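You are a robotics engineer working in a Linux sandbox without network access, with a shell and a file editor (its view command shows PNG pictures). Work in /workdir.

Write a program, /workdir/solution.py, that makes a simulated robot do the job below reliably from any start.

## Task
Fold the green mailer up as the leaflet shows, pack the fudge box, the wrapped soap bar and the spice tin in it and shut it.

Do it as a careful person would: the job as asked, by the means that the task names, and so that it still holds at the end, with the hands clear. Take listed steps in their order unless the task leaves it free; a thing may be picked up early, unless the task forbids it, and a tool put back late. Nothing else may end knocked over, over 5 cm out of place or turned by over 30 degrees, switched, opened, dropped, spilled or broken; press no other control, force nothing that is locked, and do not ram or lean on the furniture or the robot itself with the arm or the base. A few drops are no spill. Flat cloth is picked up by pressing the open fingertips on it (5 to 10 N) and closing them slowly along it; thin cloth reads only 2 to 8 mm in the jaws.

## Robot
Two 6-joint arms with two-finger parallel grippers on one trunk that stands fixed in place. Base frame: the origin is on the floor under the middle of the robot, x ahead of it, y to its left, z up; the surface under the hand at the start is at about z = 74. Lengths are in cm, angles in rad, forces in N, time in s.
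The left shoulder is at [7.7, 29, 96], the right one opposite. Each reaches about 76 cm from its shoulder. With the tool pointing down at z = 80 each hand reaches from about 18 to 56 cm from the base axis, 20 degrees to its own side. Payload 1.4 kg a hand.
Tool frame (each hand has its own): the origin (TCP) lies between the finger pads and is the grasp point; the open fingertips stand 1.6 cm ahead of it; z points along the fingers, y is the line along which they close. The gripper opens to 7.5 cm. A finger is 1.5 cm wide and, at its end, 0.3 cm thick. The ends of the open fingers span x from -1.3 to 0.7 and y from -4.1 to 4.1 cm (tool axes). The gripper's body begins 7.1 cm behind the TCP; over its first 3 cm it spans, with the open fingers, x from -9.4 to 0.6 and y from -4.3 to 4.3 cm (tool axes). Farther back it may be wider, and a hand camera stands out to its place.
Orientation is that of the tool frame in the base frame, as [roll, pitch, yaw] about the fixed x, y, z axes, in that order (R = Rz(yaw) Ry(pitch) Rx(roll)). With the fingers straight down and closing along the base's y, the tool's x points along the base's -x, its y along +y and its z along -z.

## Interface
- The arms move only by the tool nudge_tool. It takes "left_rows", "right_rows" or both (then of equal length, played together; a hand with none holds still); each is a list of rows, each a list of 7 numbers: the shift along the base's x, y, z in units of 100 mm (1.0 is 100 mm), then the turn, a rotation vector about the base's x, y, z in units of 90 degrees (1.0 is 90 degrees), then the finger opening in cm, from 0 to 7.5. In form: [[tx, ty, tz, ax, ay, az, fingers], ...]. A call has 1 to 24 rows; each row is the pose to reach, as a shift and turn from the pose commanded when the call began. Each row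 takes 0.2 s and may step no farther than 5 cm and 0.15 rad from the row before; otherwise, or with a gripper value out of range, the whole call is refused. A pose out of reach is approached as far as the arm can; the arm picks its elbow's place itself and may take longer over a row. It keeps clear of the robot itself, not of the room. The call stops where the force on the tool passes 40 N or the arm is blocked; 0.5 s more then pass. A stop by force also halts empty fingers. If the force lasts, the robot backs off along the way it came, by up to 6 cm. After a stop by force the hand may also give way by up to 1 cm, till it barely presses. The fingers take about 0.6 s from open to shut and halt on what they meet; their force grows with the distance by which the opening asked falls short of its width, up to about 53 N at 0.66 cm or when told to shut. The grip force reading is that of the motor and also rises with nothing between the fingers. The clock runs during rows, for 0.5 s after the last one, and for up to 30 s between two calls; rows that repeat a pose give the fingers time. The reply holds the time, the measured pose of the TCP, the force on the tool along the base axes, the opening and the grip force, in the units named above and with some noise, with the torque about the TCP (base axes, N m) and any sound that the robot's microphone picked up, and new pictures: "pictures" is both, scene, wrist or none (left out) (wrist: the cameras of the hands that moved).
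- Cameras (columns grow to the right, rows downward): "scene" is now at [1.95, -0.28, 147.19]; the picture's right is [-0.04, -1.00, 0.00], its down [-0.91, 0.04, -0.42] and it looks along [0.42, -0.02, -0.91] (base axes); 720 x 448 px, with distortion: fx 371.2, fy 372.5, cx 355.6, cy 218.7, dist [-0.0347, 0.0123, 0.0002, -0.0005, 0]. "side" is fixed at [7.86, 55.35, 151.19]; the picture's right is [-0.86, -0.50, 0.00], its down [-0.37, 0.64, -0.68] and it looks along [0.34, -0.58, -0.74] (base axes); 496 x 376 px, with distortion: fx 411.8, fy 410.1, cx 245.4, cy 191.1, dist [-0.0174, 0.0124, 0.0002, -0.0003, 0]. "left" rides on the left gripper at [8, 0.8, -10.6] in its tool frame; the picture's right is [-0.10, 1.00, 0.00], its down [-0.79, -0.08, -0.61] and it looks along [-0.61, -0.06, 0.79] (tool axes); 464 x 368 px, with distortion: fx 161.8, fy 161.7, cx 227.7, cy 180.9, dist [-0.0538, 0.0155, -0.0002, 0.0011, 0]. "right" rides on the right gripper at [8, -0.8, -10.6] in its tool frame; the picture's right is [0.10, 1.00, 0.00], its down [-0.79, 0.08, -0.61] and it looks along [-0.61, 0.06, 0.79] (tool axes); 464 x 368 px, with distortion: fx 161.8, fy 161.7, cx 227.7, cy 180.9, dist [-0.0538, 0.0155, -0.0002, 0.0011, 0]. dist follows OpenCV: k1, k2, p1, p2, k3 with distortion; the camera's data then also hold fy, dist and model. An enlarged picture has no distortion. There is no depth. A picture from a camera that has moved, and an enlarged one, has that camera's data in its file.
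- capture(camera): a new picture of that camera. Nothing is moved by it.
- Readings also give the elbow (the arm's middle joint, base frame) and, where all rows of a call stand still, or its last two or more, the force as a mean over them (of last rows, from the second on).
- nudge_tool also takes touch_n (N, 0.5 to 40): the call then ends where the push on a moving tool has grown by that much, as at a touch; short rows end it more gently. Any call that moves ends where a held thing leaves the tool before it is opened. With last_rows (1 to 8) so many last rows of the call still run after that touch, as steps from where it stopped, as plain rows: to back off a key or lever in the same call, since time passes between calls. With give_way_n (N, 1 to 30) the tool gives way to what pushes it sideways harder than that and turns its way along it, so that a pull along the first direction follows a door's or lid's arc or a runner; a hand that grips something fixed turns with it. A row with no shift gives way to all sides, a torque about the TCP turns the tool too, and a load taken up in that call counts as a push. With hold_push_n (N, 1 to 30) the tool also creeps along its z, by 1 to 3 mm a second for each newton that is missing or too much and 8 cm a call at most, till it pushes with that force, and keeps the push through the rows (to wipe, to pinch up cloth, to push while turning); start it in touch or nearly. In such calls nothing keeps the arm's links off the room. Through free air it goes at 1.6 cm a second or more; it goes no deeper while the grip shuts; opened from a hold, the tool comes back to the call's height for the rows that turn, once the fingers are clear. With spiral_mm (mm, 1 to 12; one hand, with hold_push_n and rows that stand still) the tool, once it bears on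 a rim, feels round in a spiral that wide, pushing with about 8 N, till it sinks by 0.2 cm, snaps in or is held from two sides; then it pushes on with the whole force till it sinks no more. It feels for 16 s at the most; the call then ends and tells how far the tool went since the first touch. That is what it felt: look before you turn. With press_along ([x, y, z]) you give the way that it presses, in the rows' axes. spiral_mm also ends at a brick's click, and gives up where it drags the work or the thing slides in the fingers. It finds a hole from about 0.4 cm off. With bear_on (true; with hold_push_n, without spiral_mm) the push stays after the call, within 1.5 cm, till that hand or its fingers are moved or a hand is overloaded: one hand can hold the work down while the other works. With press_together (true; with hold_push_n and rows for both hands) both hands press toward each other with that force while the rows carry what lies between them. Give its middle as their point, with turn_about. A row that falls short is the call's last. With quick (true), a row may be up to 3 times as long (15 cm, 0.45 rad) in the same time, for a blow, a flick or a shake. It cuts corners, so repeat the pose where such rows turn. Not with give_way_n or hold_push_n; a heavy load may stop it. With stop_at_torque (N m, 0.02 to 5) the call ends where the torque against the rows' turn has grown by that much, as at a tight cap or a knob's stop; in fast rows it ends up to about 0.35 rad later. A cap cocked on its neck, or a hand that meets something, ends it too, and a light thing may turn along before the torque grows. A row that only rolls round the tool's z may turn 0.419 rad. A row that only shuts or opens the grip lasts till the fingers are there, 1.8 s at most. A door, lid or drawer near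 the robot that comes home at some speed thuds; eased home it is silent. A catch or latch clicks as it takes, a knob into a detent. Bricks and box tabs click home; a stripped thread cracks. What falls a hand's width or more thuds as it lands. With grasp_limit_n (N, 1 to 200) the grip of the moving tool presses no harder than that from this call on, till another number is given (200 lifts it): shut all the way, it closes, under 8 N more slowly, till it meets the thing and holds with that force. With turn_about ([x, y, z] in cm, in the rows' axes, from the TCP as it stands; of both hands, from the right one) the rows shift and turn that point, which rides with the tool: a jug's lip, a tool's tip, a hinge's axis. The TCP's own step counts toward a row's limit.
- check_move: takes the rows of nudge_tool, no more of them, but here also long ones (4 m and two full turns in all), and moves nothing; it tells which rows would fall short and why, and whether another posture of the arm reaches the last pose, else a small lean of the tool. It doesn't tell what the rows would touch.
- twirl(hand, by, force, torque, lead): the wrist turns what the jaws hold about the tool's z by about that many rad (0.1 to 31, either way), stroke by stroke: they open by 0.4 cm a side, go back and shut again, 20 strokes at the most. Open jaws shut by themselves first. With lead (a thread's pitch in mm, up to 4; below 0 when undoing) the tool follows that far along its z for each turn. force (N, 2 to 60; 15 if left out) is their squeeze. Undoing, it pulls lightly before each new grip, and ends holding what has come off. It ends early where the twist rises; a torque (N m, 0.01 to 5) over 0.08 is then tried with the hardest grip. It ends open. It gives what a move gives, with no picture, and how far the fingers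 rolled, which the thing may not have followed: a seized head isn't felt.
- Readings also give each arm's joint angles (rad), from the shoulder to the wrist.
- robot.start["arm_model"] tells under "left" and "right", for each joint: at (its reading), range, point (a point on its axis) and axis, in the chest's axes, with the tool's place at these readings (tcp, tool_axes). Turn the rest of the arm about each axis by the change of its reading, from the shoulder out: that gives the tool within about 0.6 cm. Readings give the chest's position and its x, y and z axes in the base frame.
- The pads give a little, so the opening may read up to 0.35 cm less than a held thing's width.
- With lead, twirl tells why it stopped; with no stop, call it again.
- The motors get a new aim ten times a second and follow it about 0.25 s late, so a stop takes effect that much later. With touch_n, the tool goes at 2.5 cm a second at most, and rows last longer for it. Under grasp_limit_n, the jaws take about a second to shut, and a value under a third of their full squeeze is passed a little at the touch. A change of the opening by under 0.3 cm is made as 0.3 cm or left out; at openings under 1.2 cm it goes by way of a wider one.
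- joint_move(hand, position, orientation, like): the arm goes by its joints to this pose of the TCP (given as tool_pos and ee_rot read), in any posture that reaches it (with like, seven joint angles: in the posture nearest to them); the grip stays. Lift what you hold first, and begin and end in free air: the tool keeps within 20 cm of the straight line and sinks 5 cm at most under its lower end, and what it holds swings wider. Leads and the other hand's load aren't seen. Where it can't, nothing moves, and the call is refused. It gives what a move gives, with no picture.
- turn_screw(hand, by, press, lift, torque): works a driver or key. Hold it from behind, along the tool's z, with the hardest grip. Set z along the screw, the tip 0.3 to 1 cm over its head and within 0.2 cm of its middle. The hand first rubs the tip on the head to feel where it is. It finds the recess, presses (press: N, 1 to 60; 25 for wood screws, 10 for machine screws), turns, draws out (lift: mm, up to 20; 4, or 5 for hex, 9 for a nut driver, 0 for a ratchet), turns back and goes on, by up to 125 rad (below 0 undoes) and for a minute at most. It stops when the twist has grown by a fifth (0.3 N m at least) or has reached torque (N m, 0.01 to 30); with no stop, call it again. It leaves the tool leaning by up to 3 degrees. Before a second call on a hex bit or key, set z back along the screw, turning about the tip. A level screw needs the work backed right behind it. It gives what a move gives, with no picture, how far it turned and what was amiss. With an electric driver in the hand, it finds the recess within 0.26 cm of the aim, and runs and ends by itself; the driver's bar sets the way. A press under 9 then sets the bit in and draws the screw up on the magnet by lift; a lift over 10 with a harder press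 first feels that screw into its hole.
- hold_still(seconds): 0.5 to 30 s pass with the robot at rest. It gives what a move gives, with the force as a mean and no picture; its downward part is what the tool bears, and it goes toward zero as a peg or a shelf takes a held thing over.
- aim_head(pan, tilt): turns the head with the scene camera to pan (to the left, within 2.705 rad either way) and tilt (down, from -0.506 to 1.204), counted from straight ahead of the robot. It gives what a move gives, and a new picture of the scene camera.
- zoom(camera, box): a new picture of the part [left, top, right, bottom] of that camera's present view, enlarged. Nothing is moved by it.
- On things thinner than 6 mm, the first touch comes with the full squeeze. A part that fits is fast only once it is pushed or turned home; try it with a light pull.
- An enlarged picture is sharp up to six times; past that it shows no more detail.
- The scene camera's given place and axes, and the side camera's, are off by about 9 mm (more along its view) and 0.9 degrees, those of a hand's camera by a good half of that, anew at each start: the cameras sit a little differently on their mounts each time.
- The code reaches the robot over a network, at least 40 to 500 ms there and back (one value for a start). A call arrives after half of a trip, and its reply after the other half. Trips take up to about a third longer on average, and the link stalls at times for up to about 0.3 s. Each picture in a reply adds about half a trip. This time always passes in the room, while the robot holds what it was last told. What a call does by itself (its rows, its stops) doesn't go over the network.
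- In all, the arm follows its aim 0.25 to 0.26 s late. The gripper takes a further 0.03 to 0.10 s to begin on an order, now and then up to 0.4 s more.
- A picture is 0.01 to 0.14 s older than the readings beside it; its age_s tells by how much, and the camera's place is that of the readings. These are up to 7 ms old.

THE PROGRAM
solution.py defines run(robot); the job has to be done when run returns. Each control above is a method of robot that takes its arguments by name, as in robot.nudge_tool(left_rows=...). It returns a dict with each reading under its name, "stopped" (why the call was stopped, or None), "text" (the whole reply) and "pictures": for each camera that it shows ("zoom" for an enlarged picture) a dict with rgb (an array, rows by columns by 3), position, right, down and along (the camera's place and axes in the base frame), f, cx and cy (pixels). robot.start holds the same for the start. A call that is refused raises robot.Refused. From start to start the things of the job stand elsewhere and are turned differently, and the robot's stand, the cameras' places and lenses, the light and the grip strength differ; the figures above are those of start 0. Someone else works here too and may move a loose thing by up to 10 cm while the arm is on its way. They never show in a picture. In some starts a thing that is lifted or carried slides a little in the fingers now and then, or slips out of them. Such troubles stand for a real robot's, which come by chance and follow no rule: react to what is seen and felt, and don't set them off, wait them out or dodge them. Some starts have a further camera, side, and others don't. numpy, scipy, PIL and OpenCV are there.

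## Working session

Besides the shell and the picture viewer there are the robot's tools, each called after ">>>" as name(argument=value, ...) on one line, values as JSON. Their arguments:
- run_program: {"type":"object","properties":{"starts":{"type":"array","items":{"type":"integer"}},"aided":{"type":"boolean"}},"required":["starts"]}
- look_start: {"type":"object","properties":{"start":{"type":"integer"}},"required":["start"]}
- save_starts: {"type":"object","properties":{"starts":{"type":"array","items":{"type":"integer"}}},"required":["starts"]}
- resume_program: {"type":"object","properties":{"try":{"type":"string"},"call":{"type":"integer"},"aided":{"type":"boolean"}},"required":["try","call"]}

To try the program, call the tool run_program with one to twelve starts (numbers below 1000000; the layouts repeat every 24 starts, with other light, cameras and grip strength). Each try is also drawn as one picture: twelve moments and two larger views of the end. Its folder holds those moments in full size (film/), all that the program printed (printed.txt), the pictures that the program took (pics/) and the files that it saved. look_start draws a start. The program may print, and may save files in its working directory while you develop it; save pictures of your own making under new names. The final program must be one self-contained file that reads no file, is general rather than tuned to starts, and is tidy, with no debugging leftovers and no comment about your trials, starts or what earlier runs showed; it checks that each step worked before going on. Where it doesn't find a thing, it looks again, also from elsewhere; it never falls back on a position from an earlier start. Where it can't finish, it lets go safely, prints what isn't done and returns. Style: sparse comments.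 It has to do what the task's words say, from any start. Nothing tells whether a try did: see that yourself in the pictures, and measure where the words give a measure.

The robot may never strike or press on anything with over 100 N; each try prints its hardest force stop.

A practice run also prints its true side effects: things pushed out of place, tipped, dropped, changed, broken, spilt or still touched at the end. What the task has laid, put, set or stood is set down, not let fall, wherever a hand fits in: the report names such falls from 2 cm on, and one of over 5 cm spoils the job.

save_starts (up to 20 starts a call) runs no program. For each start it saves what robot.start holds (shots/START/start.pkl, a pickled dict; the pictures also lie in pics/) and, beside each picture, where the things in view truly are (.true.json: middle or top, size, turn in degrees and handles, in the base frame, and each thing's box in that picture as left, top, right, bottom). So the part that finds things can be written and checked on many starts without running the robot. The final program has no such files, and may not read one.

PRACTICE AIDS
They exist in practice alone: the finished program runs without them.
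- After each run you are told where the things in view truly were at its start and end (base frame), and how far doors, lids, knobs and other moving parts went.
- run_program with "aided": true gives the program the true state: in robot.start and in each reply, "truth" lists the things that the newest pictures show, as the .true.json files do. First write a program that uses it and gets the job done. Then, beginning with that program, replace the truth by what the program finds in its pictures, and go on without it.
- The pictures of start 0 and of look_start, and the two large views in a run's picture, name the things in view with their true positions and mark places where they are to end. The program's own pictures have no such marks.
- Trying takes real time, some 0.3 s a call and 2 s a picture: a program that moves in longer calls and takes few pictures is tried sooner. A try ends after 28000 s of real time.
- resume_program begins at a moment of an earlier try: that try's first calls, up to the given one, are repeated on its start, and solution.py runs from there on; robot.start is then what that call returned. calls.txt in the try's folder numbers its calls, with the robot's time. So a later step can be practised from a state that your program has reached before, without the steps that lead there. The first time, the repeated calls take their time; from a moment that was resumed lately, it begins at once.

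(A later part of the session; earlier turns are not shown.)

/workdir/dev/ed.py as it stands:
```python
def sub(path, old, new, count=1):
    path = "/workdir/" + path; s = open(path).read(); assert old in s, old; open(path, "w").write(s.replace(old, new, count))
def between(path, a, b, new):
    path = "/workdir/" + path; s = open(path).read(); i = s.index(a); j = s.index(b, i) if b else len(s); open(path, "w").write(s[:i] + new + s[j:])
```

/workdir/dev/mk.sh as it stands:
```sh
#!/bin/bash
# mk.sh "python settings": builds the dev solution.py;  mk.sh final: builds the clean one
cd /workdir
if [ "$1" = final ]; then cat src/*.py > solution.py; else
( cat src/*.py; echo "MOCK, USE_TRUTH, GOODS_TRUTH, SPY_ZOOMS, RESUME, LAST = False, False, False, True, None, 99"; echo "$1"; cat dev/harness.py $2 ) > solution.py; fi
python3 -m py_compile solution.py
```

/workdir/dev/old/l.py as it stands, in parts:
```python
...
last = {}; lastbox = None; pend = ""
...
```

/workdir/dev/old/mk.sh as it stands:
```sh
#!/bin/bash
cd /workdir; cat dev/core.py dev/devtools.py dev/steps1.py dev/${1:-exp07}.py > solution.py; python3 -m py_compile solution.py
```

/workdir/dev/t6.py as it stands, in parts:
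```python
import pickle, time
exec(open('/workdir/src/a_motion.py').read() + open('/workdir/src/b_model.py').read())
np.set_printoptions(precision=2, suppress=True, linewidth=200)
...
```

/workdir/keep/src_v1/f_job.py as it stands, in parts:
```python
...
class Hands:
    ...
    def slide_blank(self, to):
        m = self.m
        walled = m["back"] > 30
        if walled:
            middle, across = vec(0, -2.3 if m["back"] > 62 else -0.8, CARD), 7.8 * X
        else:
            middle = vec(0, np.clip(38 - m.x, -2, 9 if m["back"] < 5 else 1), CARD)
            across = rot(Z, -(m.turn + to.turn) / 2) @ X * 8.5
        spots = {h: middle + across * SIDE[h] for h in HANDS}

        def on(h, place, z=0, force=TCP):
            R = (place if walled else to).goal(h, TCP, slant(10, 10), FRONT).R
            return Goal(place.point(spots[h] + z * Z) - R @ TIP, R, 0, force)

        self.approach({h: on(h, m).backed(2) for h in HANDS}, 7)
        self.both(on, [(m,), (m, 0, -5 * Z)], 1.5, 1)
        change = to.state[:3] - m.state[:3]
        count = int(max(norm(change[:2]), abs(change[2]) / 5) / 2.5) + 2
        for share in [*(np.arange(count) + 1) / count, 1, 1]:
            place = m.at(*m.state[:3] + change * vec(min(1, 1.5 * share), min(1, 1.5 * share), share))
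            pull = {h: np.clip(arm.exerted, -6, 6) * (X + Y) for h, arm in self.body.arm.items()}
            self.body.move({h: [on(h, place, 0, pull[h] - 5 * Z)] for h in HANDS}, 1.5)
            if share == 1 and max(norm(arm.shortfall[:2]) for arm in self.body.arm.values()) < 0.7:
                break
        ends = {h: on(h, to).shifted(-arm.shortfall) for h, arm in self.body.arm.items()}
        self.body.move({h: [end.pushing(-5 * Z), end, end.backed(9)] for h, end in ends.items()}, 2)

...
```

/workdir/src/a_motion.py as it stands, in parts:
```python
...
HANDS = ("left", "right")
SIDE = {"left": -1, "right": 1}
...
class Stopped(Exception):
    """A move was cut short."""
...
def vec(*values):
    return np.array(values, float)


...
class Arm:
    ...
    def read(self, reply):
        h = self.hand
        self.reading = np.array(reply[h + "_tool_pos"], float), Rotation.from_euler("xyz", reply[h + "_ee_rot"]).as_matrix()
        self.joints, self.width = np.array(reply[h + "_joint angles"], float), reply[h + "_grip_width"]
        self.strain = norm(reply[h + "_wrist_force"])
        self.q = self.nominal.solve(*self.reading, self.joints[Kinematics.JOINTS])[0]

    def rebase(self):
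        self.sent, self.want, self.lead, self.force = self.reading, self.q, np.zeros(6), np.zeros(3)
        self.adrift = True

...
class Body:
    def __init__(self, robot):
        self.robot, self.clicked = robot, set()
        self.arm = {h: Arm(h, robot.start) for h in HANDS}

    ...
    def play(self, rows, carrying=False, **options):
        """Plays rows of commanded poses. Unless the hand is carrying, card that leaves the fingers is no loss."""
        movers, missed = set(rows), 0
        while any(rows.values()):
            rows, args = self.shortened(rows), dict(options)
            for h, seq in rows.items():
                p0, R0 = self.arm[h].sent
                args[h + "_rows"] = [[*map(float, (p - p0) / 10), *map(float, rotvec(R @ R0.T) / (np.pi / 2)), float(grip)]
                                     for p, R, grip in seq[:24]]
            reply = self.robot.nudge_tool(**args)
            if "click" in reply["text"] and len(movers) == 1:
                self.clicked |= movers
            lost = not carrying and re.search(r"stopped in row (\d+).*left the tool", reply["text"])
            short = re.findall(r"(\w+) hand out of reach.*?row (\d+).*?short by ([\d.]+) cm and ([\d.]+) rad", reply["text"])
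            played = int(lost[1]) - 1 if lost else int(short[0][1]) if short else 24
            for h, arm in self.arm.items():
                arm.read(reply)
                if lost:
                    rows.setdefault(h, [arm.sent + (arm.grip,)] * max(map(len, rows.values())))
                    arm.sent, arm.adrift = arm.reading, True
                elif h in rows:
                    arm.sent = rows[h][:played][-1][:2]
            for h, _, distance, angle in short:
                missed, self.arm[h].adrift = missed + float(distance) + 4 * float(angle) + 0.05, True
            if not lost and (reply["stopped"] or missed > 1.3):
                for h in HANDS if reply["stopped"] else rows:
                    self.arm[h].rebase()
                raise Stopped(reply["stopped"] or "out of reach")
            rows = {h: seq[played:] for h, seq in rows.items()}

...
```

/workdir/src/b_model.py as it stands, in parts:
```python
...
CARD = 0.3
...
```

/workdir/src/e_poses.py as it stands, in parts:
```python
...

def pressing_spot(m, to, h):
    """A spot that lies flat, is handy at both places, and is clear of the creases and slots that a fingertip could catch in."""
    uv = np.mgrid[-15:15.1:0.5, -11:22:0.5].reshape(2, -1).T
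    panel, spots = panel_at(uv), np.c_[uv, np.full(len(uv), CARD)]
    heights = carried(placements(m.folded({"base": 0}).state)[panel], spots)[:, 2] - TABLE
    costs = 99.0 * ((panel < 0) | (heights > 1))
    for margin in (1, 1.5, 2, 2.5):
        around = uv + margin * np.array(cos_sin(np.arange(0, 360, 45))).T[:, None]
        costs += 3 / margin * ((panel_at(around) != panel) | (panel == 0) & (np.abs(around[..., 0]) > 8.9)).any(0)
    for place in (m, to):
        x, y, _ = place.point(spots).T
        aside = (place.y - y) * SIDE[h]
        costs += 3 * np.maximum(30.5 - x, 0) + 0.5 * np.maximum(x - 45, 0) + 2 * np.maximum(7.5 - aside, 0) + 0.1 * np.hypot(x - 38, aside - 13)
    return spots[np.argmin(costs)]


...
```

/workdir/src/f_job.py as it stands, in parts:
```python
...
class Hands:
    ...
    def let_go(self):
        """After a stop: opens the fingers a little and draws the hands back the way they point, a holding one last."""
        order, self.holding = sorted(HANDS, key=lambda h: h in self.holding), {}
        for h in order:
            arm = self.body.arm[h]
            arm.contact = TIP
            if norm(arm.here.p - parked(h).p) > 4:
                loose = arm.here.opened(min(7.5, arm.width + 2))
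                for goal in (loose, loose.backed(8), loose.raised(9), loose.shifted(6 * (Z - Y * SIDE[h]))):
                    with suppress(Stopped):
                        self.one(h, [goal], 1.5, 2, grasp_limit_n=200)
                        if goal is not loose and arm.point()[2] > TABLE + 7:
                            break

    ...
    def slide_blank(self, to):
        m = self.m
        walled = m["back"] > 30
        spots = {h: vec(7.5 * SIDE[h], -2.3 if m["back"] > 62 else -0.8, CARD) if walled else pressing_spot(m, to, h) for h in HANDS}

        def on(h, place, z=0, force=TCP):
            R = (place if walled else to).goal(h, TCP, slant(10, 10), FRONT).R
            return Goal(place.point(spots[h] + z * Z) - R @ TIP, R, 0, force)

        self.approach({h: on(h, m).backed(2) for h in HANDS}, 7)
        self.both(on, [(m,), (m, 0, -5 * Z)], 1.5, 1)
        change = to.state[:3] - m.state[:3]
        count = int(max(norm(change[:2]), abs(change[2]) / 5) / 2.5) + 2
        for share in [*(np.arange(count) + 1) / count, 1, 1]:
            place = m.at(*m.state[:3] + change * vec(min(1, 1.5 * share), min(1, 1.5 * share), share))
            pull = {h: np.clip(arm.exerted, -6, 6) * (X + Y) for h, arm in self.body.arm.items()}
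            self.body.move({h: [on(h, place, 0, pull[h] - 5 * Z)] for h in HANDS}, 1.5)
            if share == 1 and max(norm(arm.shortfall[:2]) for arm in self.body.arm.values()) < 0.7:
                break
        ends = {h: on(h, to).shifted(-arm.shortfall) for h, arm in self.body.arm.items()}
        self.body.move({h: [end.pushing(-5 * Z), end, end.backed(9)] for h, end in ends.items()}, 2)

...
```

```bash
cd /workdir; cat > /tmp/e1.py <<'EOF'
exec(open('/workdir/dev/ed.py').read())
sub('src/f_job.py', '''        spots = {h: vec(7.5 * SIDE[h], -2.3 if m["back"] > 62 else -0.8, CARD) if walled else pressing_spot(m, to, h) for h in HANDS}
''', '''        if walled:
            spots = {h: vec(7.5 * SIDE[h], -2.3 if m["back"] > 62 else -0.8, CARD) for h in HANDS}
        else:
            spots = {h: pressing_spot(m, to, h, max(30.5, self.edge + 3)) for h in HANDS}
''')
sub('src/e_poses.py', 'def pressing_spot(m, to, h):', 'def pressing_spot(m, to, h, nearest):')
sub('src/e_poses.py', '(heights > 1))', '(heights > 0.8))')
sub('src/e_poses.py', 'np.maximum(30.5 - x, 0)', 'np.maximum(nearest - x, 0)')
sub('src/f_job.py', '''        """After a stop: opens the fingers a little and draws the hands back the way they point, a holding one last."""
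        order, self.holding = sorted(HANDS, key=lambda h: h in self.holding), {}
''', '''        """After a stop: opens the fingers a little and draws the hands back, a caught one first and a holding one last."""
        order, self.holding = sorted(HANDS, key=lambda h: (h in self.holding, h not in self.body.caught)), {}
''')
sub('src/a_motion.py', '''        self.robot, self.clicked = robot, set()
''', '''        self.robot, self.clicked, self.caught = robot, set(), []
''')
sub('src/a_motion.py', '''                    self.arm[h].rebase()
                raise Stopped(''', '''                    self.arm[h].rebase()
                self.caught = re.findall(r"(\\w+) hand", str(reply["stopped"]))
                raise Stopped(''')
EOF
python3 /tmp/e1.py; grep -n "caught" src/*.py; dev/l.sh 124_start402 | sed -n '/== 21/,$p' | cut -c1-260 | head -90
```

```text
src/a_motion.py:257:        self.robot, self.clicked, self.caught = robot, set(), []
src/a_motion.py:321:                self.caught = re.findall(r"(\w+) hand", str(reply["stopped"]))
src/f_job.py:86:        """After a stop: opens the fingers a little and draws the hands back, a caught one first and a holding one last."""
src/f_job.py:87:        order, self.holding = sorted(HANDS, key=lambda h: (h in self.holding, h not in self.body.caught)), {}
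src/f_job.py:104:        raise Stuck("a hand is caught")
== 21 close_lid ('right',) call 488 t 974
 [489] l[18.1 5.1 14.7] d[-0.1 -0.1 0.1] g4.5 r[18.1 5. 14.6] d[-0.1 -0. 0.1] g4.5 | 
 [490] l[13.8 4.4 12.6] d[0.2 0.6 0.5] g4.5 r[13.7 4.3 12.4] d[0.3 0.6 0.6] g4.5 | 
 [491] l[13.9 5.3 12.9] d[0.1 -0.3 0.1] g4.5 r[13.9 5.3 13.1] d[0.1 -0.3 -0. ] g4.5 | 
 [492] l[13.9 4.9 13.3] d[0.1 0. -0.3] g4.5 r[13.9 4.9 13.1] d[0.1 0. -0. ] g4.5 | 
 [493] l[6.7 5.1 12.9] d[-0.6 -0.3 0.2] g2.1 r[6.8 5. 12.8] d[-0.7 -0.2 0.3] g2.1 | LW=143 RW=138 hinge[6.1 17.2] rear[4. 12.8] front[6.1 12.8]
 [494] l[6.5 -0.2 9.3] d[-0.4 0. 0.7] g2.1 r[6.6 -0.2 9.3] d[-0.5 0. 0.6] g2.1 | box(40.6,0.5,1) back=91 lid=51 LW=145 RI=98
 [495] r[18.1 -0.5 11.1] d[-0.1 -0.1 0.1] g3.6 | lid=48 RW=88 hinge[-3. 13.4] rear[-1.7 9.7] front[0.7 12.5]
LOOK[496] (40.6,0.4,1) s0.83 left right front=89 back=89 lid=53 flap=64 LW=88 RW=89 ERR LW:88/144
 [498] r[2.7 -3.6 16.1] d[-0.1 0.2 0.5] g7.5 | hinge[-2.8 13.3] rear[0.1 16.7] front[-7.3 15.5]
 [499] r[2.1 -3. 12.4] d[-0.6 0.3 0.4] g7.5 | hinge[-2.8 13.3] rear[0.7 13. ] front[-6.7 11.8]
 [500] r[1.7 -1.1 10. ] d[-0.2 0.4 -0.3] g6.0 l[6.3 -0.1 9.4] d[-0.3 0.1 0.6] g2.1 | box(40.8,0.4,3) flap=106 hinge[-2.8 13.1] rear[1.9 10. ] front[-4.1 10. ]
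LOOK[501] (40.8,0.4,3) s0.78 left right front=89 back=89 lid=47 flap=69 LW=87 RW=89 ERR flap:69/106 LW:87/144
 [502] r[1.7 -1.2 9.9] d[-0.2 0.6 -0.6] g5.7 | flap=112 hinge[-3. 13.1] rear[1.7 9.8] front[-4. 9.9]
 [503] l[18.1 -0.2 11.2] d[-0.1 -0.4 0. ] g3.6 | LW=88 hinge[-3. 13.1] rear[1.8 9.8] front[-4. 9.9]
 [504] r[1.7 -1.2 9.6] d[-0.2 0.6 -0.6] g5.7 | lid=52 hinge[-3.2 12.8] rear[1.7 9.7] front[-4. 9.5]
LOOK[505] (40.8,0.5,3) s0.74 left right front=89 back=88 lid=46 flap=68 LW=89 RW=89 ERR flap:68/113
 [506] r[1.5 -1.2 8.3] d[-0. -0.1 0. ] g5.0 | box(41.1,0.5,2) lid=63 flap=124 hinge[-4. 11.] rear[1.2 8.8] front[-3.7 7.7]
LOOK[507] (41.1,0.5,3) s0.71 left right front=89 back=88 lid=46 flap=67 LW=90 RW=85 ERR lid:46/63 flap:67/124
FORCED tuck
 [508] r[3.5 -4.5 19.1] d[-0.1 0. 0.3] g7.4 | box(42.0,0.7,1) lid=35 flap=70 hinge[-0.2 15.1] rear[-0.9 19.7] front[-8.1 18.4]
PRINT close_lid was stopped: the flap doesn't go in
 [509] l[18. -0.8 11.3] d[-0. -0. 0.] g5.6 | hinge[-0.2 15.1] rear[-1. 19.6] front[-8.3 18.4]
 [510] l[24.9 -3.7 14.1] d[-0.1 -0.3 -0. ] g5.6 | hinge[-0.2 15.1] rear[-1. 19.7] front[-8.3 18.4]
 [511] r[3.8 -4.7 19. ] d[-0.2 0.1 0.1] g7.4 | hinge[-0.2 15.1] rear[-1.1 19.6] front[-8.4 18.3]
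 [512] r[5.7 -6.3 26.5] d[0. 0.3 0.1] g7.4 | hinge[-0.2 15.1] rear[-2.7 27.1] front[-10. 26.]
LOOK[514] (42.0,0.6,1) s0.84 left right front=89 back=89 lid=40 flap=68 LW=88 RW=87
 [515] r[16.1 0. 18.8] d[-0.1 -0. 0.2] g0.0 | hinge[-1.1 15.1] rear[0. 18.8] front[0. 18.8]
SIDE lid 40/35 flap 61/70
== 21 close_lid ('right',) call 517 t 1042
== 22 open_lid () call 517 t 1042
 [518] l[18. -0.3 12.2] d[-0. 0.4 0.5] g4.5 r[18.1 -0.3 12.2] d[-0.1 0.4 0.5] g4.5 | 
 [519] l[13.7 0.5 11.1] d[0.3 0.6 0.3] g4.5 r[14. 0.6 11. ] d[0. 0.6 0.3] g4.5 | 
 [520] l[13.9 1.4 11.3] d[0.1 -0.2 0.1] g4.5 r[14. 1.5 11.3] d[-0. -0.3 0.1] g4.5 | 
 [521] l[14. 1.4 11.3] d[-0. -0.3 0. ] g4.5 r[14. 1. 11.2] d[0. 0.2 0.2] g4.5 | 
 [522] l[6.6 1.1 10.8] d[-0.5 -0.4 0.2] g2.1 r[6.8 1. 10.8] d[-0.7 -0.3 0.2] g2.1 | box(42.2,0.2,0) LW=136 RW=144
 [523] l[6.3 7.2 12.9] d[-0.2 0.2 -0.1] g2.1 r[6.2 7.2 12.9] d[-0.1 0.2 0. ] g2.1 | box(43.4,0.2,0) base=3 lid=2 LW=151 RW=157
 [524] l[18.1 5.3 14.4] d[-0.1 -0.1 -0.1] g3.6 r[18.1 5.3 14.3] d[-0.1 -0.1 -0.1] g3.6 | box(43.8,-0.2,-1) base=0 lid=16 LW=87 RW=90
LOOK[526] (42.9,-0.3,-1) s0.58 left right front=89 back=88 lid=13 flap=75 LW=89 RW=91 ERR pose[-0.9 -0.1 -0. ]
LOOK[528] (43.9,-0.3,-1) s0.83 left right front=89 back=89 lid=18 flap=70 LW=88 RW=90
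== 22 open_lid () call 528 t 1068
 [529] l[18.1 2.7 14.2] d[-0.1 -0.2 0. ] g4.5 r[18.1 2.7 14.2] d[-0.1 -0.2 0. ] g4.5 | 
 [530] l[13.8 2.6 12.5] d[0.2 0.5 0.1] g4.5 r[13.9 2.6 12.5] d[0.1 0.4 0.1] g4.5 | 
 [531] l[14. 3.4 12.5] d[-0. -0.3 0.1] g4.5 r[14.1 3.4 12.6] d[-0.1 -0.4 0. ] g4.5 | 
 [532] l[14. 3. 12.4] d[0. 0. 0.1] g4.5 r[14.1 3.2 12.5] d[-0.1 -0.2 0.1] g4.5 | 
 [533] l[6.6 2.9 11.9] d[-0.5 -0. 0.6] g2.1 r[6.7 3. 11.9] d[-0.6 -0.1 0.6] g2.1 | LW=143 RW=142
 [534] l[6.4 7.2 12.8] d[-0.3 0.2 0.1] g2.1 r[6.3 7.3 12.9] d[-0.2 0. -0. ] g2.1 | box(45.1,-0.1,-1) base=4 lid=-1 LW=152 RW=151
 [535] l[18.1 5.3 14.4] d[-0.1 -0.1 -0.2] g3.6 r[18. 5.4 14.4] d[-0. -0.1 -0.1] g3.6 | box(45.5,-0.2,-1) base=0 lid=13 LW=87 RW=90
LOOK[537] (45.5,-0.3,-1) s0.84 left right front=89 back=88 lid=14 flap=71 LW=89 RW=90
 [538] r[5.8 -6.2 10.4] d[-0.4 0.1 0. ] g4.5 | 
 [539] r[3.5 -5.7 3.8] d[-0.3 0.1 -0. ] g4.5 | box(45.7,-0.2,0)
 [540] r[3.2 -5.5 3.9] d[-0. -0.2 -0.1] g0.2 | 
 [541] r[3.1 -8.3 3.9] d[-0.1 -0.8 -0.1] g0.2 | box(43.1,-0.0,0) base=-3
 [542] r[2.9 -8.6 3.9] d[0.1 -0.5 -0.1] g0.2 | box(42.8,0.2,0)
 [543] r[3. -8.9 3.9] d[0.1 -0.1 -0.1] g0.2 | box(42.4,0.2,0)
 [544] r[2.9 -9.6 3.8] d[0.1 0.5 -0. ] g2.9 | base=0
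 [545] r[5. -9.9 10.4] d[0.2 0.4 0.1] g2.9 | 
LOOK[547] (42.3,0.2,1) s0.82 left right front=89 back=89 lid=16 flap=71 LW=88 RW=90
 [548] l[17.9 2.9 14.2] d[0.1 -0.1 0.1] g4.5 r[18.1 3. 14.4] d[-0.1 -0.2 -0. ] g4.5 | 
 [549] l[13.9 2.9 12.6] d[0.1 0.4 0. ] g4.5 r[13.9 2.7 12.6] d[0.1 0.6 0.1] g4.5 | 
 [550] l[14. 3.5 12.5] d[-0. -0.2 0.2] g4.5 r[13.9 3.4 12.6] d[0.1 -0.1 0.1] g4.5 | 
 [551] l[14. 3.1 12.5] d[-0. 0.1 0.2] g4.5 r[14.1 3.4 12.7] d[-0.1 -0.1 -0. ] g4.5 | 
 [552] l[6.5 3.1 12.1] d[-0.4 -0. 0.6] g2.1 r[6.7 3.2 12. ] d[-0.6 -0. 0.6] g2.1 | LW=144 RW=141
 [553] l[6.5 -0.2 9.1] d[-0.4 0.1 0.8] g2.1 r[6.6 -0.1 9.3] d[-0.5 -0. 0.7] g2.1 | box(42.0,0.3,1) lid=51
 [554] r[18. -0.7 11. ] d[0. 0. 0.2] g3.6 | lid=48 RW=90
LOOK[555] (41.9,0.2,1) s0.83 left right front=89 back=89 lid=52 flap=66 LW=88 RW=89 ERR LW:88/144
 [557] r[2.4 -3.4 16.4] d[0.2 0.1 -0. ] g7.5 | 
 [558] r[2. -2.9 12.3] d[-0.5 0.2 0.3] g7.5 | 
 [559] r[1.7 -1.2 10.1] d[-0.2 0.5 -0.5] g5.9 l[6.4 0.1 9.3] d[-0.3 0.1 0.6] g2.1 | box(42.2,0.3,2) flap=104
LOOK[560] (42.2,0.2,2) s0.78 left right front=89 back=88 lid=48 flap=72 LW=86 RW=89 ERR flap:72/104 LW:86/144
 [561] r[1.7 -1.2 9.9] d[-0.2 0.6 -0.6] g6.0 | lid=50 flap=109
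 [562] l[18.1 -0.4 11.1] d[-0.1 -0.3 0.1] g3.6 | flap=113 LW=88
 [563] r[1.6 -1.2 9.6] d[-0.1 0.5 -0.6] g5.7 | 
LOOK[564] (42.2,0.2,2) s0.73 left right front=89 back=88 lid=46 flap=71 LW=90 RW=85 ERR flap:71/114
 [565] r[1.6 -1.4 8.2] d[-0.1 0.1 0.1] g5.0 | lid=63 flap=125
LOOK[566] (42.2,0.2,2) s0.69 left right front=89 back=88 lid=46 flap=70 LW=90 RW=86 ERR lid:46/63 flap:70/125
 >>[567] (right hand): the held thing left the tool
 [568] r[1.6 -2. 6.9] d[-0.1 -0.1 0.4] g4.6 | lid=74 flap=128
LOOK[569] (42.0,0.2,2) s0.62 left right front=89 back=89 lid=73 flap=70 LW=89 RW=88 ERR flap:70/128
 [570] r[1.7 -1.9 7.6] d[-0.2 -1. -0.4] g4.8 | lid=69 flap=124
 [571] r[1.7 -4. 6.6] d[-0.2 -0.5 0.5] g7.5 | box(40.9,0.0,0) lid=85 flap=94
 [572] r[1.8 -3.9 6.3] d[-0.3 -1.1 -0. ] g7.5 | lid=91 flap=88
 [573] r[1.8 -4.3 20.1] d[-0.3 -0.3 0.3] g7.5 | 
LOOK[577] (40.9,-0.0,1) s0.79 left right front=89 back=89 lid=95 flap=83 LW=69 RW=68 ERR LW:69/89 RW:68/90
 [578] r[16.1 0.1 18.9] d[-0.1 -0.1 0.1] g0.0 | 
SIDE lid 92/91 flap 79/88
PRINT FINISHED
PRINT steps 1 2 3 4 5 6 7 8 9 11 12 13 14 14 15 16 18 19 20 21 21 22 22 t 1182
```

```bash
cd /workdir; time python3 dev/mock.py 1 3 4 12 15 19 2>&1 | grep -v "arms gap"
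```

```text
layout 1
FINISHED
steps 1 2 3 4 5 6 7 8 9 11 13 14 15 16 18 19 20 21 t 863
   2 start_creases: right keepout 0.0
   3 raise_back: left clutter/body 0.2
   cpu 22
layout 3
FINISHED
steps 1 2 3 4 5 6 7 8 9 11 13 14 15 16 18 19 20 21 t 863
   cpu 21
layout 4
FINISHED
steps 1 2 3 4 5 6 7 8 9 11 13 14 15 16 18 19 20 21 t 874
   2 start_creases: left keepout 0.0
   13 roll_side: left keepout 0.0
   cpu 22
layout 12
FINISHED
steps 1 2 3 4 5 6 7 8 9 11 13 14 15 16 18 19 20 21 t 854
   cpu 20
layout 15
FINISHED
steps 1 2 3 4 5 6 7 8 9 11 13 14 15 16 18 19 20 21 t 862
   cpu 23
layout 19
FINISHED
steps 1 2 3 4 5 6 7 8 9 11 13 14 15 16 18 19 20 21 t 850
   2 start_creases: left keepout 0.0
   cpu 24
real	2m11.761s
user	2m9.907s
sys	0m0.917s
```

```bash
cd /workdir; dev/mk.sh ""; tail -5 solution.py | cut -c1-200; grep -n "^MOCK" solution.py
```

```text
    try: job.run(); print("FINISHED")
    except Done: print("until here")
    except (Stuck, Stopped) as why: print("NOT FINISHED", why); job.let_go()
    except Exception: log(traceback.format_exc()); print("CRASH", traceback.format_exc()[-150:])
    print("steps", " ".join(s.tried), f"t {s.t:.0f}")
2008:MOCK, USE_TRUTH, GOODS_TRUTH, SPY_ZOOMS, RESUME, LAST = False, False, False, True, None, 99
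```

>>> run_program(starts=[433,435,436,438,441,444,446,447,449,451,452,453], aided=true)

```text
start 433: the program ran to its end; ended at 1011 s after 500 calls; force stops 0; side effects: none; picture: runs/125_start433/film.png
truly, at the start (base frame, cm): green mailer middle [29.1, 11.4, 74.1], turned -101.0 degrees; fudge box middle [27.1, -30.4, 75.0], turned -68.0 degrees; green mailer inside top [29.5, 11.4, 74.3], turned -101.0 degrees; wrapped soap bar middle [39.3, -24.2, 75.0], turned -113.0 degrees; spice tin middle [33.0, 37.0, 75.0], turned -90.0 degrees; green mailer right inner wall middle [25.4, -7.8, 74.1], turned to 0.0 degrees (shut 90.0, open 0.0); green mailer right wall top middle [26.0, -4.6, 74.1], turned to 0.0 degrees (shut 90.0, open 0.0); green mailer right back ear middle [35.3, -1.9, 74.1], turned to 0.0 degrees (shut 90.0, open 0.0); green mailer right outer wall middle [26.7, -1.2, 74.1], turned to -0.0 degrees (shut 90.0, open 0.0); green mailer back wall middle [37.6, 9.8, 74.1], turned to -0.0 degrees (shut 90.0, open 0.0); green mailer front wall middle [20.6, 13.0, 74.1], turned to 0.0 degrees (shut 90.0, open 0.0); green mailer right lid wing middle [44.0, -2.5, 74.1], turned to 0.0 degrees (shut 90.0, open 0.0); green mailer left outer wall middle [31.5, 24.1, 74.1], turned to -0.0 degrees (shut 90.0, open 0.0); green mailer left back ear middle [39.7, 21.6, 74.1], turned to 0.0 degrees (shut 90.0, open 0.0); green mailer right front ear middle [18.4, 1.2, 74.1], turned to -0.0 degrees (shut 90.0, open 0.0); green mailer left front ear middle [22.9, 24.8, 74.1], turned to -0.0 degrees (shut 90.0, open 0.0)
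truly, at the end (base frame, cm): green mailer middle [39.7, -0.6, 74.1], turned -90.0 degrees; fudge box middle [39.8, -5.9, 75.3], turned 0.0 degrees; green mailer inside top [40.1, -0.6, 74.3], turned -90.0 degrees; wrapped soap bar middle [39.6, 4.6, 75.3], turned -178.0 degrees; spice tin middle [39.7, -0.3, 75.3], turned 171.0 degrees; green mailer right wall top middle [39.7, -10.1, 80.2], turned to 91.5 degrees (shut 90.0, open 0.0); green mailer right front ear middle [36.5, -10.1, 77.1], turned to 89.5 degrees (shut 90.0, open 0.0); napkin middle [57.2, -48.3, 76.7], its own corners [[61.1, -48.1, 74.6], [65.0, -54.4, 76.5], [48.7, -61.2, 74.6], [49.4, -36.4, 78.4]], 36% lying open; green mailer right outer wall middle [39.7, -10.4, 77.2], turned to 89.6 degrees (shut 90.0, open 0.0); green mailer left wall top middle [39.7, 9.0, 80.3], turned to 80.1 degrees (shut 90.0, open 0.0); green mailer right inner wall middle [39.7, -9.7, 77.2], turned to 87.9 degrees (shut 90.0, open 0.0); linen basket middle [57.0, -50.5, 77.2], turned -90.0 degrees; green mailer right lid wing middle [39.7, -9.3, 77.8], turned to 89.0 degrees (shut 90.0, open 0.0); green mailer left front ear middle [36.5, 9.0, 77.1], turned to 89.5 degrees (shut 90.0, open 0.0); green mailer left outer wall middle [39.7, 9.3, 77.2], turned to 89.6 degrees (shut 90.0, open 0.0); green mailer right back ear middle [42.7, -10.1, 77.0], turned to 89.5 degrees (shut 90.0, open 0.0)
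truly, parts that move: green mailer right inner wall turns from 90 (shut) to 0 (open) degrees: 0 at the start, 0 to 135.7 on the way, 87.9 at the end; green mailer right wall top turns from 90 (shut) to 0 (open) degrees: 0 at the start, -1.7 to 95 on the way, 91.5 at the end; green mailer right back ear turns from 90 (shut) to 0 (open) degrees: 0 at the start, -18.5 to 156.5 on the way, 89.5 at the end; green mailer right outer wall turns from 90 (shut) to 0 (open) degrees: -0 at the start, -4.1 to 99.2 on the way, 89.6 at the end; green mailer back wall turns from 90 (shut) to 0 (open) degrees: -0 at the start, -0 to 145.5 on the way, 91.2 at the end; green mailer front wall turns from 90 (shut) to 0 (open) degrees: 0 at the start, 0 to 161.1 on the way, 89.2 at the end; green mailer right lid wing turns from 90 (shut) to 0 (open) degrees: 0 at the start, -2.9 to 142.2 on the way, 89 at the end; green mailer left outer wall turns from 90 (shut) to 0 (open) degrees: -0 at the start, -6.5 to 91.6 on the way, 89.6 at the end
FINISHED
steps 1 2 3 4 5 6 7 8 9 11 12 13 14 15 16 18 19 20 21 t 1011

start 435: the program ran to its end; ended at 1220 s after 498 calls; force stops 0; side effects: none; picture: runs/125_start435/film.png
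truly, at the start (base frame, cm): green mailer middle [43.2, 7.7, 74.1], turned -143.0 degrees; fudge box middle [34.6, -30.1, 75.0], turned -93.0 degrees; green mailer inside top [43.5, 7.4, 74.3], turned -143.0 degrees; wrapped soap bar middle [48.0, -29.6, 75.0], turned -69.0 degrees; spice tin middle [43.6, 34.1, 75.0], turned -87.0 degrees; green mailer right front ear middle [28.5, 7.3, 74.1], turned to -0.0 degrees (shut 90.0, open 0.0); green mailer front wall middle [38.0, 14.6, 74.1], turned to 0.0 degrees (shut 90.0, open 0.0); green mailer right inner wall middle [27.6, -4.2, 74.1], turned to 0.0 degrees (shut 90.0, open 0.0); green mailer right back ear middle [38.9, -6.4, 74.1], turned to 0.0 degrees (shut 90.0, open 0.0); green mailer right wall top middle [30.3, -2.2, 74.1], turned to 0.0 degrees (shut 90.0, open 0.0); green mailer right outer wall middle [33.0, -0.1, 74.1], turned to -0.0 degrees (shut 90.0, open 0.0); green mailer right lid wing middle [45.0, -12.7, 74.1], turned to 0.0 degrees (shut 90.0, open 0.0); green mailer left front ear middle [47.6, 21.7, 74.1], turned to -0.0 degrees (shut 90.0, open 0.0); green mailer back wall middle [48.5, 0.7, 74.1], turned to -0.0 degrees (shut 90.0, open 0.0); green mailer left outer wall middle [53.5, 15.5, 74.1], turned to -0.0 degrees (shut 90.0, open 0.0); green mailer lid middle [53.7, -6.1, 74.1], turned to -0.0 degrees (shut 90.0, open 0.0)
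truly, at the end (base frame, cm): green mailer middle [40.3, 0.4, 74.1], turned -88.0 degrees; fudge box middle [40.7, -4.8, 75.3], turned -177.0 degrees; green mailer inside top [40.7, 0.4, 74.3], turned -88.0 degrees; wrapped soap bar middle [40.0, 5.7, 75.3], turned 6.0 degrees; spice tin middle [40.4, 0.2, 75.3], turned -171.0 degrees; green mailer left wall top middle [39.9, 9.9, 80.3], turned to 80.2 degrees (shut 90.0, open 0.0); green mailer right wall top middle [40.7, -9.1, 80.3], turned to 90.3 degrees (shut 90.0, open 0.0); green mailer left front ear middle [36.8, 9.8, 77.1], turned to 89.5 degrees (shut 90.0, open 0.0); green mailer right front ear middle [37.5, -9.2, 77.1], turned to 89.5 degrees (shut 90.0, open 0.0); green mailer left outer wall middle [39.9, 10.2, 77.2], turned to 89.6 degrees (shut 90.0, open 0.0); green mailer right outer wall middle [40.7, -9.5, 77.2], turned to 89.6 degrees (shut 90.0, open 0.0); green mailer left inner wall middle [40.0, 9.5, 77.4], turned to 99.0 degrees (shut 90.0, open 0.0); green mailer left lid wing middle [40.0, 9.1, 77.8], turned to 89.0 degrees (shut 90.0, open 0.0); green mailer right inner wall middle [40.7, -8.7, 77.2], turned to 89.1 degrees (shut 90.0, open 0.0); green mailer right lid wing middle [40.7, -8.3, 77.8], turned to 89.0 degrees (shut 90.0, open 0.0); green mailer left back ear middle [43.0, 10.0, 77.0], turned to 89.5 degrees (shut 90.0, open 0.0)
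truly, parts that move: green mailer right front ear turns from 90 (shut) to 0 (open) degrees: -0 at the start, -77.3 to 172 on the way, 89.5 at the end; green mailer front wall turns from 90 (shut) to 0 (open) degrees: 0 at the start, -0.1 to 161 on the way, 89.2 at the end; green mailer right inner wall turns from 90 (shut) to 0 (open) degrees: 0 at the start, -0.1 to 136.6 on the way, 89.1 at the end; green mailer right back ear turns from 90 (shut) to 0 (open) degrees: 0 at the start, -23.6 to 161.1 on the way, 89.5 at the end; green mailer right wall top turns from 90 (shut) to 0 (open) degrees: 0 at the start, -1.7 to 95 on the way, 90.3 at the end; green mailer right outer wall turns from 90 (shut) to 0 (open) degrees: -0 at the start, -2.8 to 98.9 on the way, 89.6 at the end; green mailer right lid wing turns from 90 (shut) to 0 (open) degrees: 0 at the start, -2.5 to 147.4 on the way, 89 at the end; green mailer left front ear turns from 90 (shut) to 0 (open) degrees: -0 at the start, -77.3 to 172 on the way, 89.5 at the end
FINISHED
steps 1 2 3 4 5 6 7 8 9 11 12 13 14 15 16 18 19 20 21 t 1220

start 436: the program ran to its end; ended at 1152 s after 509 calls; force stops 0; side effects: none; picture: runs/125_start436/film.png
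truly, at the start (base frame, cm): green mailer middle [38.9, 12.4, 74.1], turned -144.0 degrees; fudge box middle [33.1, -26.4, 75.0], turned -95.0 degrees; green mailer inside top [39.2, 12.1, 74.3], turned -144.0 degrees; wrapped soap bar middle [44.7, -24.8, 75.0], turned -65.0 degrees; spice tin middle [40.7, 34.1, 75.0], turned -75.0 degrees; green mailer front wall middle [33.8, 19.4, 74.1], turned to 0.0 degrees (shut 90.0, open 0.0); green mailer left front ear middle [43.5, 26.4, 74.1], turned to -0.0 degrees (shut 90.0, open 0.0); green mailer right front ear middle [24.2, 12.2, 74.1], turned to -0.0 degrees (shut 90.0, open 0.0); green mailer left outer wall middle [49.3, 20.1, 74.1], turned to -0.0 degrees (shut 90.0, open 0.0); green mailer right outer wall middle [28.5, 4.8, 74.1], turned to -0.0 degrees (shut 90.0, open 0.0); green mailer back wall middle [44.1, 5.4, 74.1], turned to -0.0 degrees (shut 90.0, open 0.0); green mailer left wall top middle [52.0, 22.1, 74.1], turned to 0.0 degrees (shut 90.0, open 0.0); green mailer right wall top middle [25.8, 2.8, 74.1], turned to 0.0 degrees (shut 90.0, open 0.0); green mailer right inner wall middle [23.1, 0.8, 74.1], turned to 0.0 degrees (shut 90.0, open 0.0); green mailer right back ear middle [34.3, -1.6, 74.1], turned to 0.0 degrees (shut 90.0, open 0.0); green mailer left back ear middle [53.6, 12.6, 74.1], turned to 0.0 degrees (shut 90.0, open 0.0)
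truly, at the end (base frame, cm): green mailer middle [41.7, 1.5, 74.1], turned -91.0 degrees; fudge box middle [41.6, -3.9, 75.3], turned 178.0 degrees; green mailer inside top [42.1, 1.5, 74.3], turned -91.0 degrees; wrapped soap bar middle [41.7, 6.5, 75.3], turned 5.0 degrees; spice tin middle [41.8, 1.6, 75.3], turned -169.0 degrees; green mailer left wall top middle [41.8, 11.0, 80.3], turned to 81.2 degrees (shut 90.0, open 0.0); green mailer left front ear middle [38.6, 11.1, 77.1], turned to 89.5 degrees (shut 90.0, open 0.0); green mailer left outer wall middle [41.8, 11.4, 77.2], turned to 89.6 degrees (shut 90.0, open 0.0); green mailer left inner wall middle [41.8, 10.6, 77.4], turned to 98.0 degrees (shut 90.0, open 0.0); green mailer left lid wing middle [41.9, 10.2, 77.8], turned to 89.0 degrees (shut 90.0, open 0.0); green mailer right wall top middle [41.5, -8.0, 80.3], turned to 86.8 degrees (shut 90.0, open 0.0); green mailer right front ear middle [38.3, -8.0, 77.1], turned to 89.5 degrees (shut 90.0, open 0.0); green mailer left back ear middle [44.9, 11.0, 77.0], turned to 89.5 degrees (shut 90.0, open 0.0); green mailer right outer wall middle [41.5, -8.3, 77.2], turned to 89.6 degrees (shut 90.0, open 0.0); green mailer right inner wall middle [41.5, -7.6, 77.3], turned to 92.5 degrees (shut 90.0, open 0.0); green mailer right lid wing middle [41.6, -7.2, 77.8], turned to 89.0 degrees (shut 90.0, open 0.0)
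truly, parts that move: green mailer front wall turns from 90 (shut) to 0 (open) degrees: 0 at the start, 0 to 160 on the way, 89.3 at the end; green mailer left front ear turns from 90 (shut) to 0 (open) degrees: -0 at the start, -73 to 172 on the way, 89.5 at the end; green mailer right front ear turns from 90 (shut) to 0 (open) degrees: -0 at the start, -73 to 172 on the way, 89.5 at the end; green mailer left outer wall turns from 90 (shut) to 0 (open) degrees: -0 at the start, -5.5 to 92.8 on the way, 89.6 at the end; green mailer right outer wall turns from 90 (shut) to 0 (open) degrees: -0 at the start, -3.6 to 97.2 on the way, 89.6 at the end; green mailer back wall turns from 90 (shut) to 0 (open) degrees: -0 at the start, -0 to 147.7 on the way, 91.1 at the end; green mailer left wall top turns from 90 (shut) to 0 (open) degrees: 0 at the start, -1.8 to 82.6 on the way, 81.2 at the end; green mailer right wall top turns from 90 (shut) to 0 (open) degrees: 0 at the start, -2.1 to 91 on the way, 86.8 at the end
FINISHED
steps 1 2 3 4 5 6 7 8 9 11 12 13 14 15 16 18 19 20 21 t 1152

start 438: the program ran to its end; ended at 1043 s after 501 calls; force stops 1, the hardest at 40 N; side effects: none; picture: runs/125_start438/film.png
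truly, at the start (base frame, cm): green mailer middle [27.9, -6.5, 74.1], turned -70.0 degrees; fudge box middle [28.9, -39.7, 75.0], turned -67.0 degrees; green mailer inside top [28.3, -6.4, 74.3], turned -70.0 degrees; wrapped soap bar middle [40.1, -34.1, 75.0], turned -69.0 degrees; spice tin middle [32.5, 27.0, 75.0], turned -100.0 degrees; green mailer left outer wall middle [23.5, 5.6, 74.1], turned to -0.0 degrees (shut 90.0, open 0.0); green mailer left back ear middle [31.8, 7.7, 74.1], turned to 0.0 degrees (shut 90.0, open 0.0); green mailer left wall top middle [22.3, 8.8, 74.1], turned to 0.0 degrees (shut 90.0, open 0.0); green mailer right inner wall middle [34.8, -24.9, 74.1], turned to 0.0 degrees (shut 90.0, open 0.0); green mailer back wall middle [36.1, -3.5, 74.1], turned to -0.0 degrees (shut 90.0, open 0.0); green mailer right wall top middle [33.6, -21.8, 74.1], turned to 0.0 degrees (shut 90.0, open 0.0); green mailer left front ear middle [15.7, 1.8, 74.1], turned to -0.0 degrees (shut 90.0, open 0.0); green mailer left inner wall middle [21.1, 11.9, 74.1], turned to 0.0 degrees (shut 90.0, open 0.0); green mailer right outer wall middle [32.4, -18.6, 74.1], turned to -0.0 degrees (shut 90.0, open 0.0); green mailer front wall middle [19.8, -9.5, 74.1], turned to 0.0 degrees (shut 90.0, open 0.0); green mailer right front ear middle [24.1, -20.7, 74.1], turned to -0.0 degrees (shut 90.0, open 0.0)
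truly, at the end (base frame, cm): green mailer middle [41.4, -2.3, 74.1], turned -89.0 degrees; fudge box middle [41.1, -7.8, 75.3], turned 1.0 degrees; green mailer inside top [41.8, -2.3, 74.3], turned -89.0 degrees; wrapped soap bar middle [41.0, 2.6, 75.3], turned 4.0 degrees; spice tin middle [41.3, -2.2, 75.3], turned 173.0 degrees; green mailer right wall top middle [41.6, -11.8, 80.2], turned to 91.6 degrees (shut 90.0, open 0.0); green mailer right front ear middle [38.4, -11.9, 77.1], turned to 89.5 degrees (shut 90.0, open 0.0); green mailer right outer wall middle [41.6, -12.1, 77.2], turned to 89.6 degrees (shut 90.0, open 0.0); green mailer right inner wall middle [41.6, -11.4, 77.2], turned to 87.7 degrees (shut 90.0, open 0.0); green mailer right lid wing middle [41.6, -11.0, 77.8], turned to 89.0 degrees (shut 90.0, open 0.0); green mailer right back ear middle [44.7, -11.7, 77.0], turned to 89.5 degrees (shut 90.0, open 0.0); green mailer left wall top middle [41.2, 7.2, 80.3], turned to 89.0 degrees (shut 90.0, open 0.0); green mailer left front ear middle [38.0, 7.2, 77.1], turned to 89.5 degrees (shut 90.0, open 0.0); green mailer left outer wall middle [41.2, 7.6, 77.2], turned to 89.5 degrees (shut 90.0, open 0.0); napkin middle [57.2, -58.3, 76.7], its own corners [[61.1, -58.1, 74.6], [65.0, -64.4, 76.5], [48.7, -71.2, 74.6], [49.4, -46.4, 78.4]], 36% lying open; green mailer left inner wall middle [41.2, 6.8, 77.3], turned to 90.4 degrees (shut 90.0, open 0.0)
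truly, parts that move: green mailer left outer wall turns from 90 (shut) to 0 (open) degrees: -0 at the start, -6.9 to 90.9 on the way, 89.5 at the end; green mailer left back ear turns from 90 (shut) to 0 (open) degrees: 0 at the start, -23.6 to 157.4 on the way, 89.5 at the end; green mailer left wall top turns from 90 (shut) to 0 (open) degrees: 0 at the start, -1.9 to 90 on the way, 89 at the end; green mailer right inner wall turns from 90 (shut) to 0 (open) degrees: 0 at the start, 0 to 136.2 on the way, 87.7 at the end; green mailer back wall turns from 90 (shut) to 0 (open) degrees: -0 at the start, -0 to 147.7 on the way, 91.2 at the end; green mailer right wall top turns from 90 (shut) to 0 (open) degrees: 0 at the start, -1.3 to 95 on the way, 91.6 at the end; green mailer left front ear turns from 90 (shut) to 0 (open) degrees: -0 at the start, -77.9 to 172 on the way, 89.5 at the end; green mailer left inner wall turns from 90 (shut) to 0 (open) degrees: 0 at the start, 0 to 132.6 on the way, 90.4 at the end
fold_front was stopped: stopped in row 2 (left hand): the force on the tool passed its limit at 40 N (the readings are from after the stop); the commanded pose 
FINISHED
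steps 1 2 3 4 4 5 6 7 8 9 11 12 13 14 15 16 18 19 20 21 t 1042

start 441: the program ran to its end; ended at 967 s after 485 calls; force stops 0; side effects: none; picture: runs/125_start441/film.png
truly, at the start (base frame, cm): green mailer middle [45.4, 0.7, 74.1], turned -94.0 degrees; fudge box middle [42.2, -37.2, 75.0], turned -56.0 degrees; green mailer inside top [45.8, 0.7, 74.3], turned -94.0 degrees; wrapped soap bar middle [55.5, -39.1, 75.0], turned -107.0 degrees; spice tin middle [45.6, 28.2, 75.0], turned -89.0 degrees; green mailer left front ear middle [37.8, 13.3, 74.1], turned to -0.0 degrees (shut 90.0, open 0.0); green mailer front wall middle [36.8, 1.4, 74.1], turned to 0.0 degrees (shut 90.0, open 0.0); green mailer right front ear middle [36.0, -10.6, 74.1], turned to -0.0 degrees (shut 90.0, open 0.0); green mailer right inner wall middle [43.9, -18.9, 74.1], turned to 0.0 degrees (shut 90.0, open 0.0); green mailer right wall top middle [44.2, -15.5, 74.1], turned to 0.0 degrees (shut 90.0, open 0.0); green mailer right outer wall middle [44.4, -12.2, 74.1], turned to -0.0 degrees (shut 90.0, open 0.0); green mailer left outer wall middle [46.4, 13.6, 74.1], turned to -0.0 degrees (shut 90.0, open 0.0); green mailer left wall top middle [46.7, 16.9, 74.1], turned to 0.0 degrees (shut 90.0, open 0.0); green mailer left inner wall middle [47.0, 20.3, 74.1], turned to 0.0 degrees (shut 90.0, open 0.0); green mailer right back ear middle [53.0, -11.9, 74.1], turned to 0.0 degrees (shut 90.0, open 0.0); green mailer left back ear middle [54.9, 12.0, 74.1], turned to 0.0 degrees (shut 90.0, open 0.0)
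truly, at the end (base frame, cm): green mailer middle [41.6, -2.7, 74.1], turned -83.0 degrees; fudge box middle [42.1, -8.3, 75.3], turned 6.0 degrees; green mailer inside top [42.0, -2.7, 74.3], turned -83.0 degrees; wrapped soap bar middle [40.8, 1.9, 75.3], turned -175.0 degrees; spice tin middle [41.6, -2.9, 75.3], turned -169.0 degrees; green mailer right wall top middle [42.7, -12.2, 80.3], turned to 79.9 degrees (shut 90.0, open 0.0); green mailer right front ear middle [39.6, -12.6, 77.1], turned to 89.5 degrees (shut 90.0, open 0.0); green mailer right outer wall middle [42.8, -12.5, 77.2], turned to 89.6 degrees (shut 90.0, open 0.0); green mailer right inner wall middle [42.7, -11.8, 77.4], turned to 99.3 degrees (shut 90.0, open 0.0); green mailer right lid wing middle [42.7, -11.4, 77.8], turned to 89.0 degrees (shut 90.0, open 0.0); green mailer right back ear middle [45.8, -11.8, 77.0], turned to 89.5 degrees (shut 90.0, open 0.0); green mailer left wall top middle [40.5, 6.7, 80.3], turned to 84.5 degrees (shut 90.0, open 0.0); green mailer left front ear middle [37.3, 6.3, 77.1], turned to 89.5 degrees (shut 90.0, open 0.0); green mailer left outer wall middle [40.5, 7.0, 77.2], turned to 89.6 degrees (shut 90.0, open 0.0); green mailer left inner wall middle [40.6, 6.3, 77.3], turned to 94.8 degrees (shut 90.0, open 0.0); green mailer left lid wing middle [40.7, 5.9, 77.8], turned to 89.0 degrees (shut 90.0, open 0.0)
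truly, parts that move: green mailer left front ear turns from 90 (shut) to 0 (open) degrees: -0 at the start, -77 to 172 on the way, 89.5 at the end; green mailer front wall turns from 90 (shut) to 0 (open) degrees: 0 at the start, 0 to 160.9 on the way, 89.2 at the end; green mailer right front ear turns from 90 (shut) to 0 (open) degrees: -0 at the start, -77 to 172 on the way, 89.5 at the end; green mailer right inner wall turns from 90 (shut) to 0 (open) degrees: 0 at the start, 0 to 138.4 on the way, 99.3 at the end; green mailer right wall top turns from 90 (shut) to 0 (open) degrees: 0 at the start, -2.1 to 84.3 on the way, 79.9 at the end; green mailer right outer wall turns from 90 (shut) to 0 (open) degrees: -0 at the start, -2.7 to 97.3 on the way, 89.6 at the end; green mailer left outer wall turns from 90 (shut) to 0 (open) degrees: -0 at the start, -3.9 to 92.3 on the way, 89.6 at the end; green mailer left wall top turns from 90 (shut) to 0 (open) degrees: 0 at the start, -2.1 to 85.7 on the way, 84.5 at the end
FINISHED
steps 1 2 3 4 5 6 7 8 9 11 12 13 14 15 16 18 19 20 21 t 967

start 444: the program ran to its end; ended at 1023 s after 508 calls; force stops 0; side effects: none; picture: runs/125_start444/film.png
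truly, at the start (base frame, cm): green mailer middle [45.7, 5.0, 74.1], turned -121.0 degrees; fudge box middle [42.2, -35.3, 75.0], turned -61.0 degrees; green mailer inside top [46.1, 4.8, 74.3], turned -121.0 degrees; wrapped soap bar middle [52.0, -30.9, 75.0], turned -90.0 degrees; spice tin middle [47.5, 29.2, 75.0], turned -87.0 degrees; green mailer right front ear middle [32.2, -0.9, 74.1], turned to -0.0 degrees (shut 90.0, open 0.0); green mailer front wall middle [38.3, 9.5, 74.1], turned to 0.0 degrees (shut 90.0, open 0.0); green mailer right outer wall middle [39.1, -6.0, 74.1], turned to -0.0 degrees (shut 90.0, open 0.0); green mailer left front ear middle [44.6, 19.7, 74.1], turned to -0.0 degrees (shut 90.0, open 0.0); green mailer right wall top middle [37.4, -9.0, 74.1], turned to 0.0 degrees (shut 90.0, open 0.0); green mailer right inner wall middle [35.7, -11.8, 74.1], turned to 0.0 degrees (shut 90.0, open 0.0); green mailer left outer wall middle [52.4, 16.1, 74.1], turned to -0.0 degrees (shut 90.0, open 0.0); green mailer right back ear middle [46.9, -9.7, 74.1], turned to 0.0 degrees (shut 90.0, open 0.0); green mailer back wall middle [53.2, 0.5, 74.1], turned to -0.0 degrees (shut 90.0, open 0.0); green mailer left wall top middle [54.1, 19.0, 74.1], turned to 0.0 degrees (shut 90.0, open 0.0); green mailer left inner wall middle [55.8, 21.8, 74.1], turned to 0.0 degrees (shut 90.0, open 0.0)
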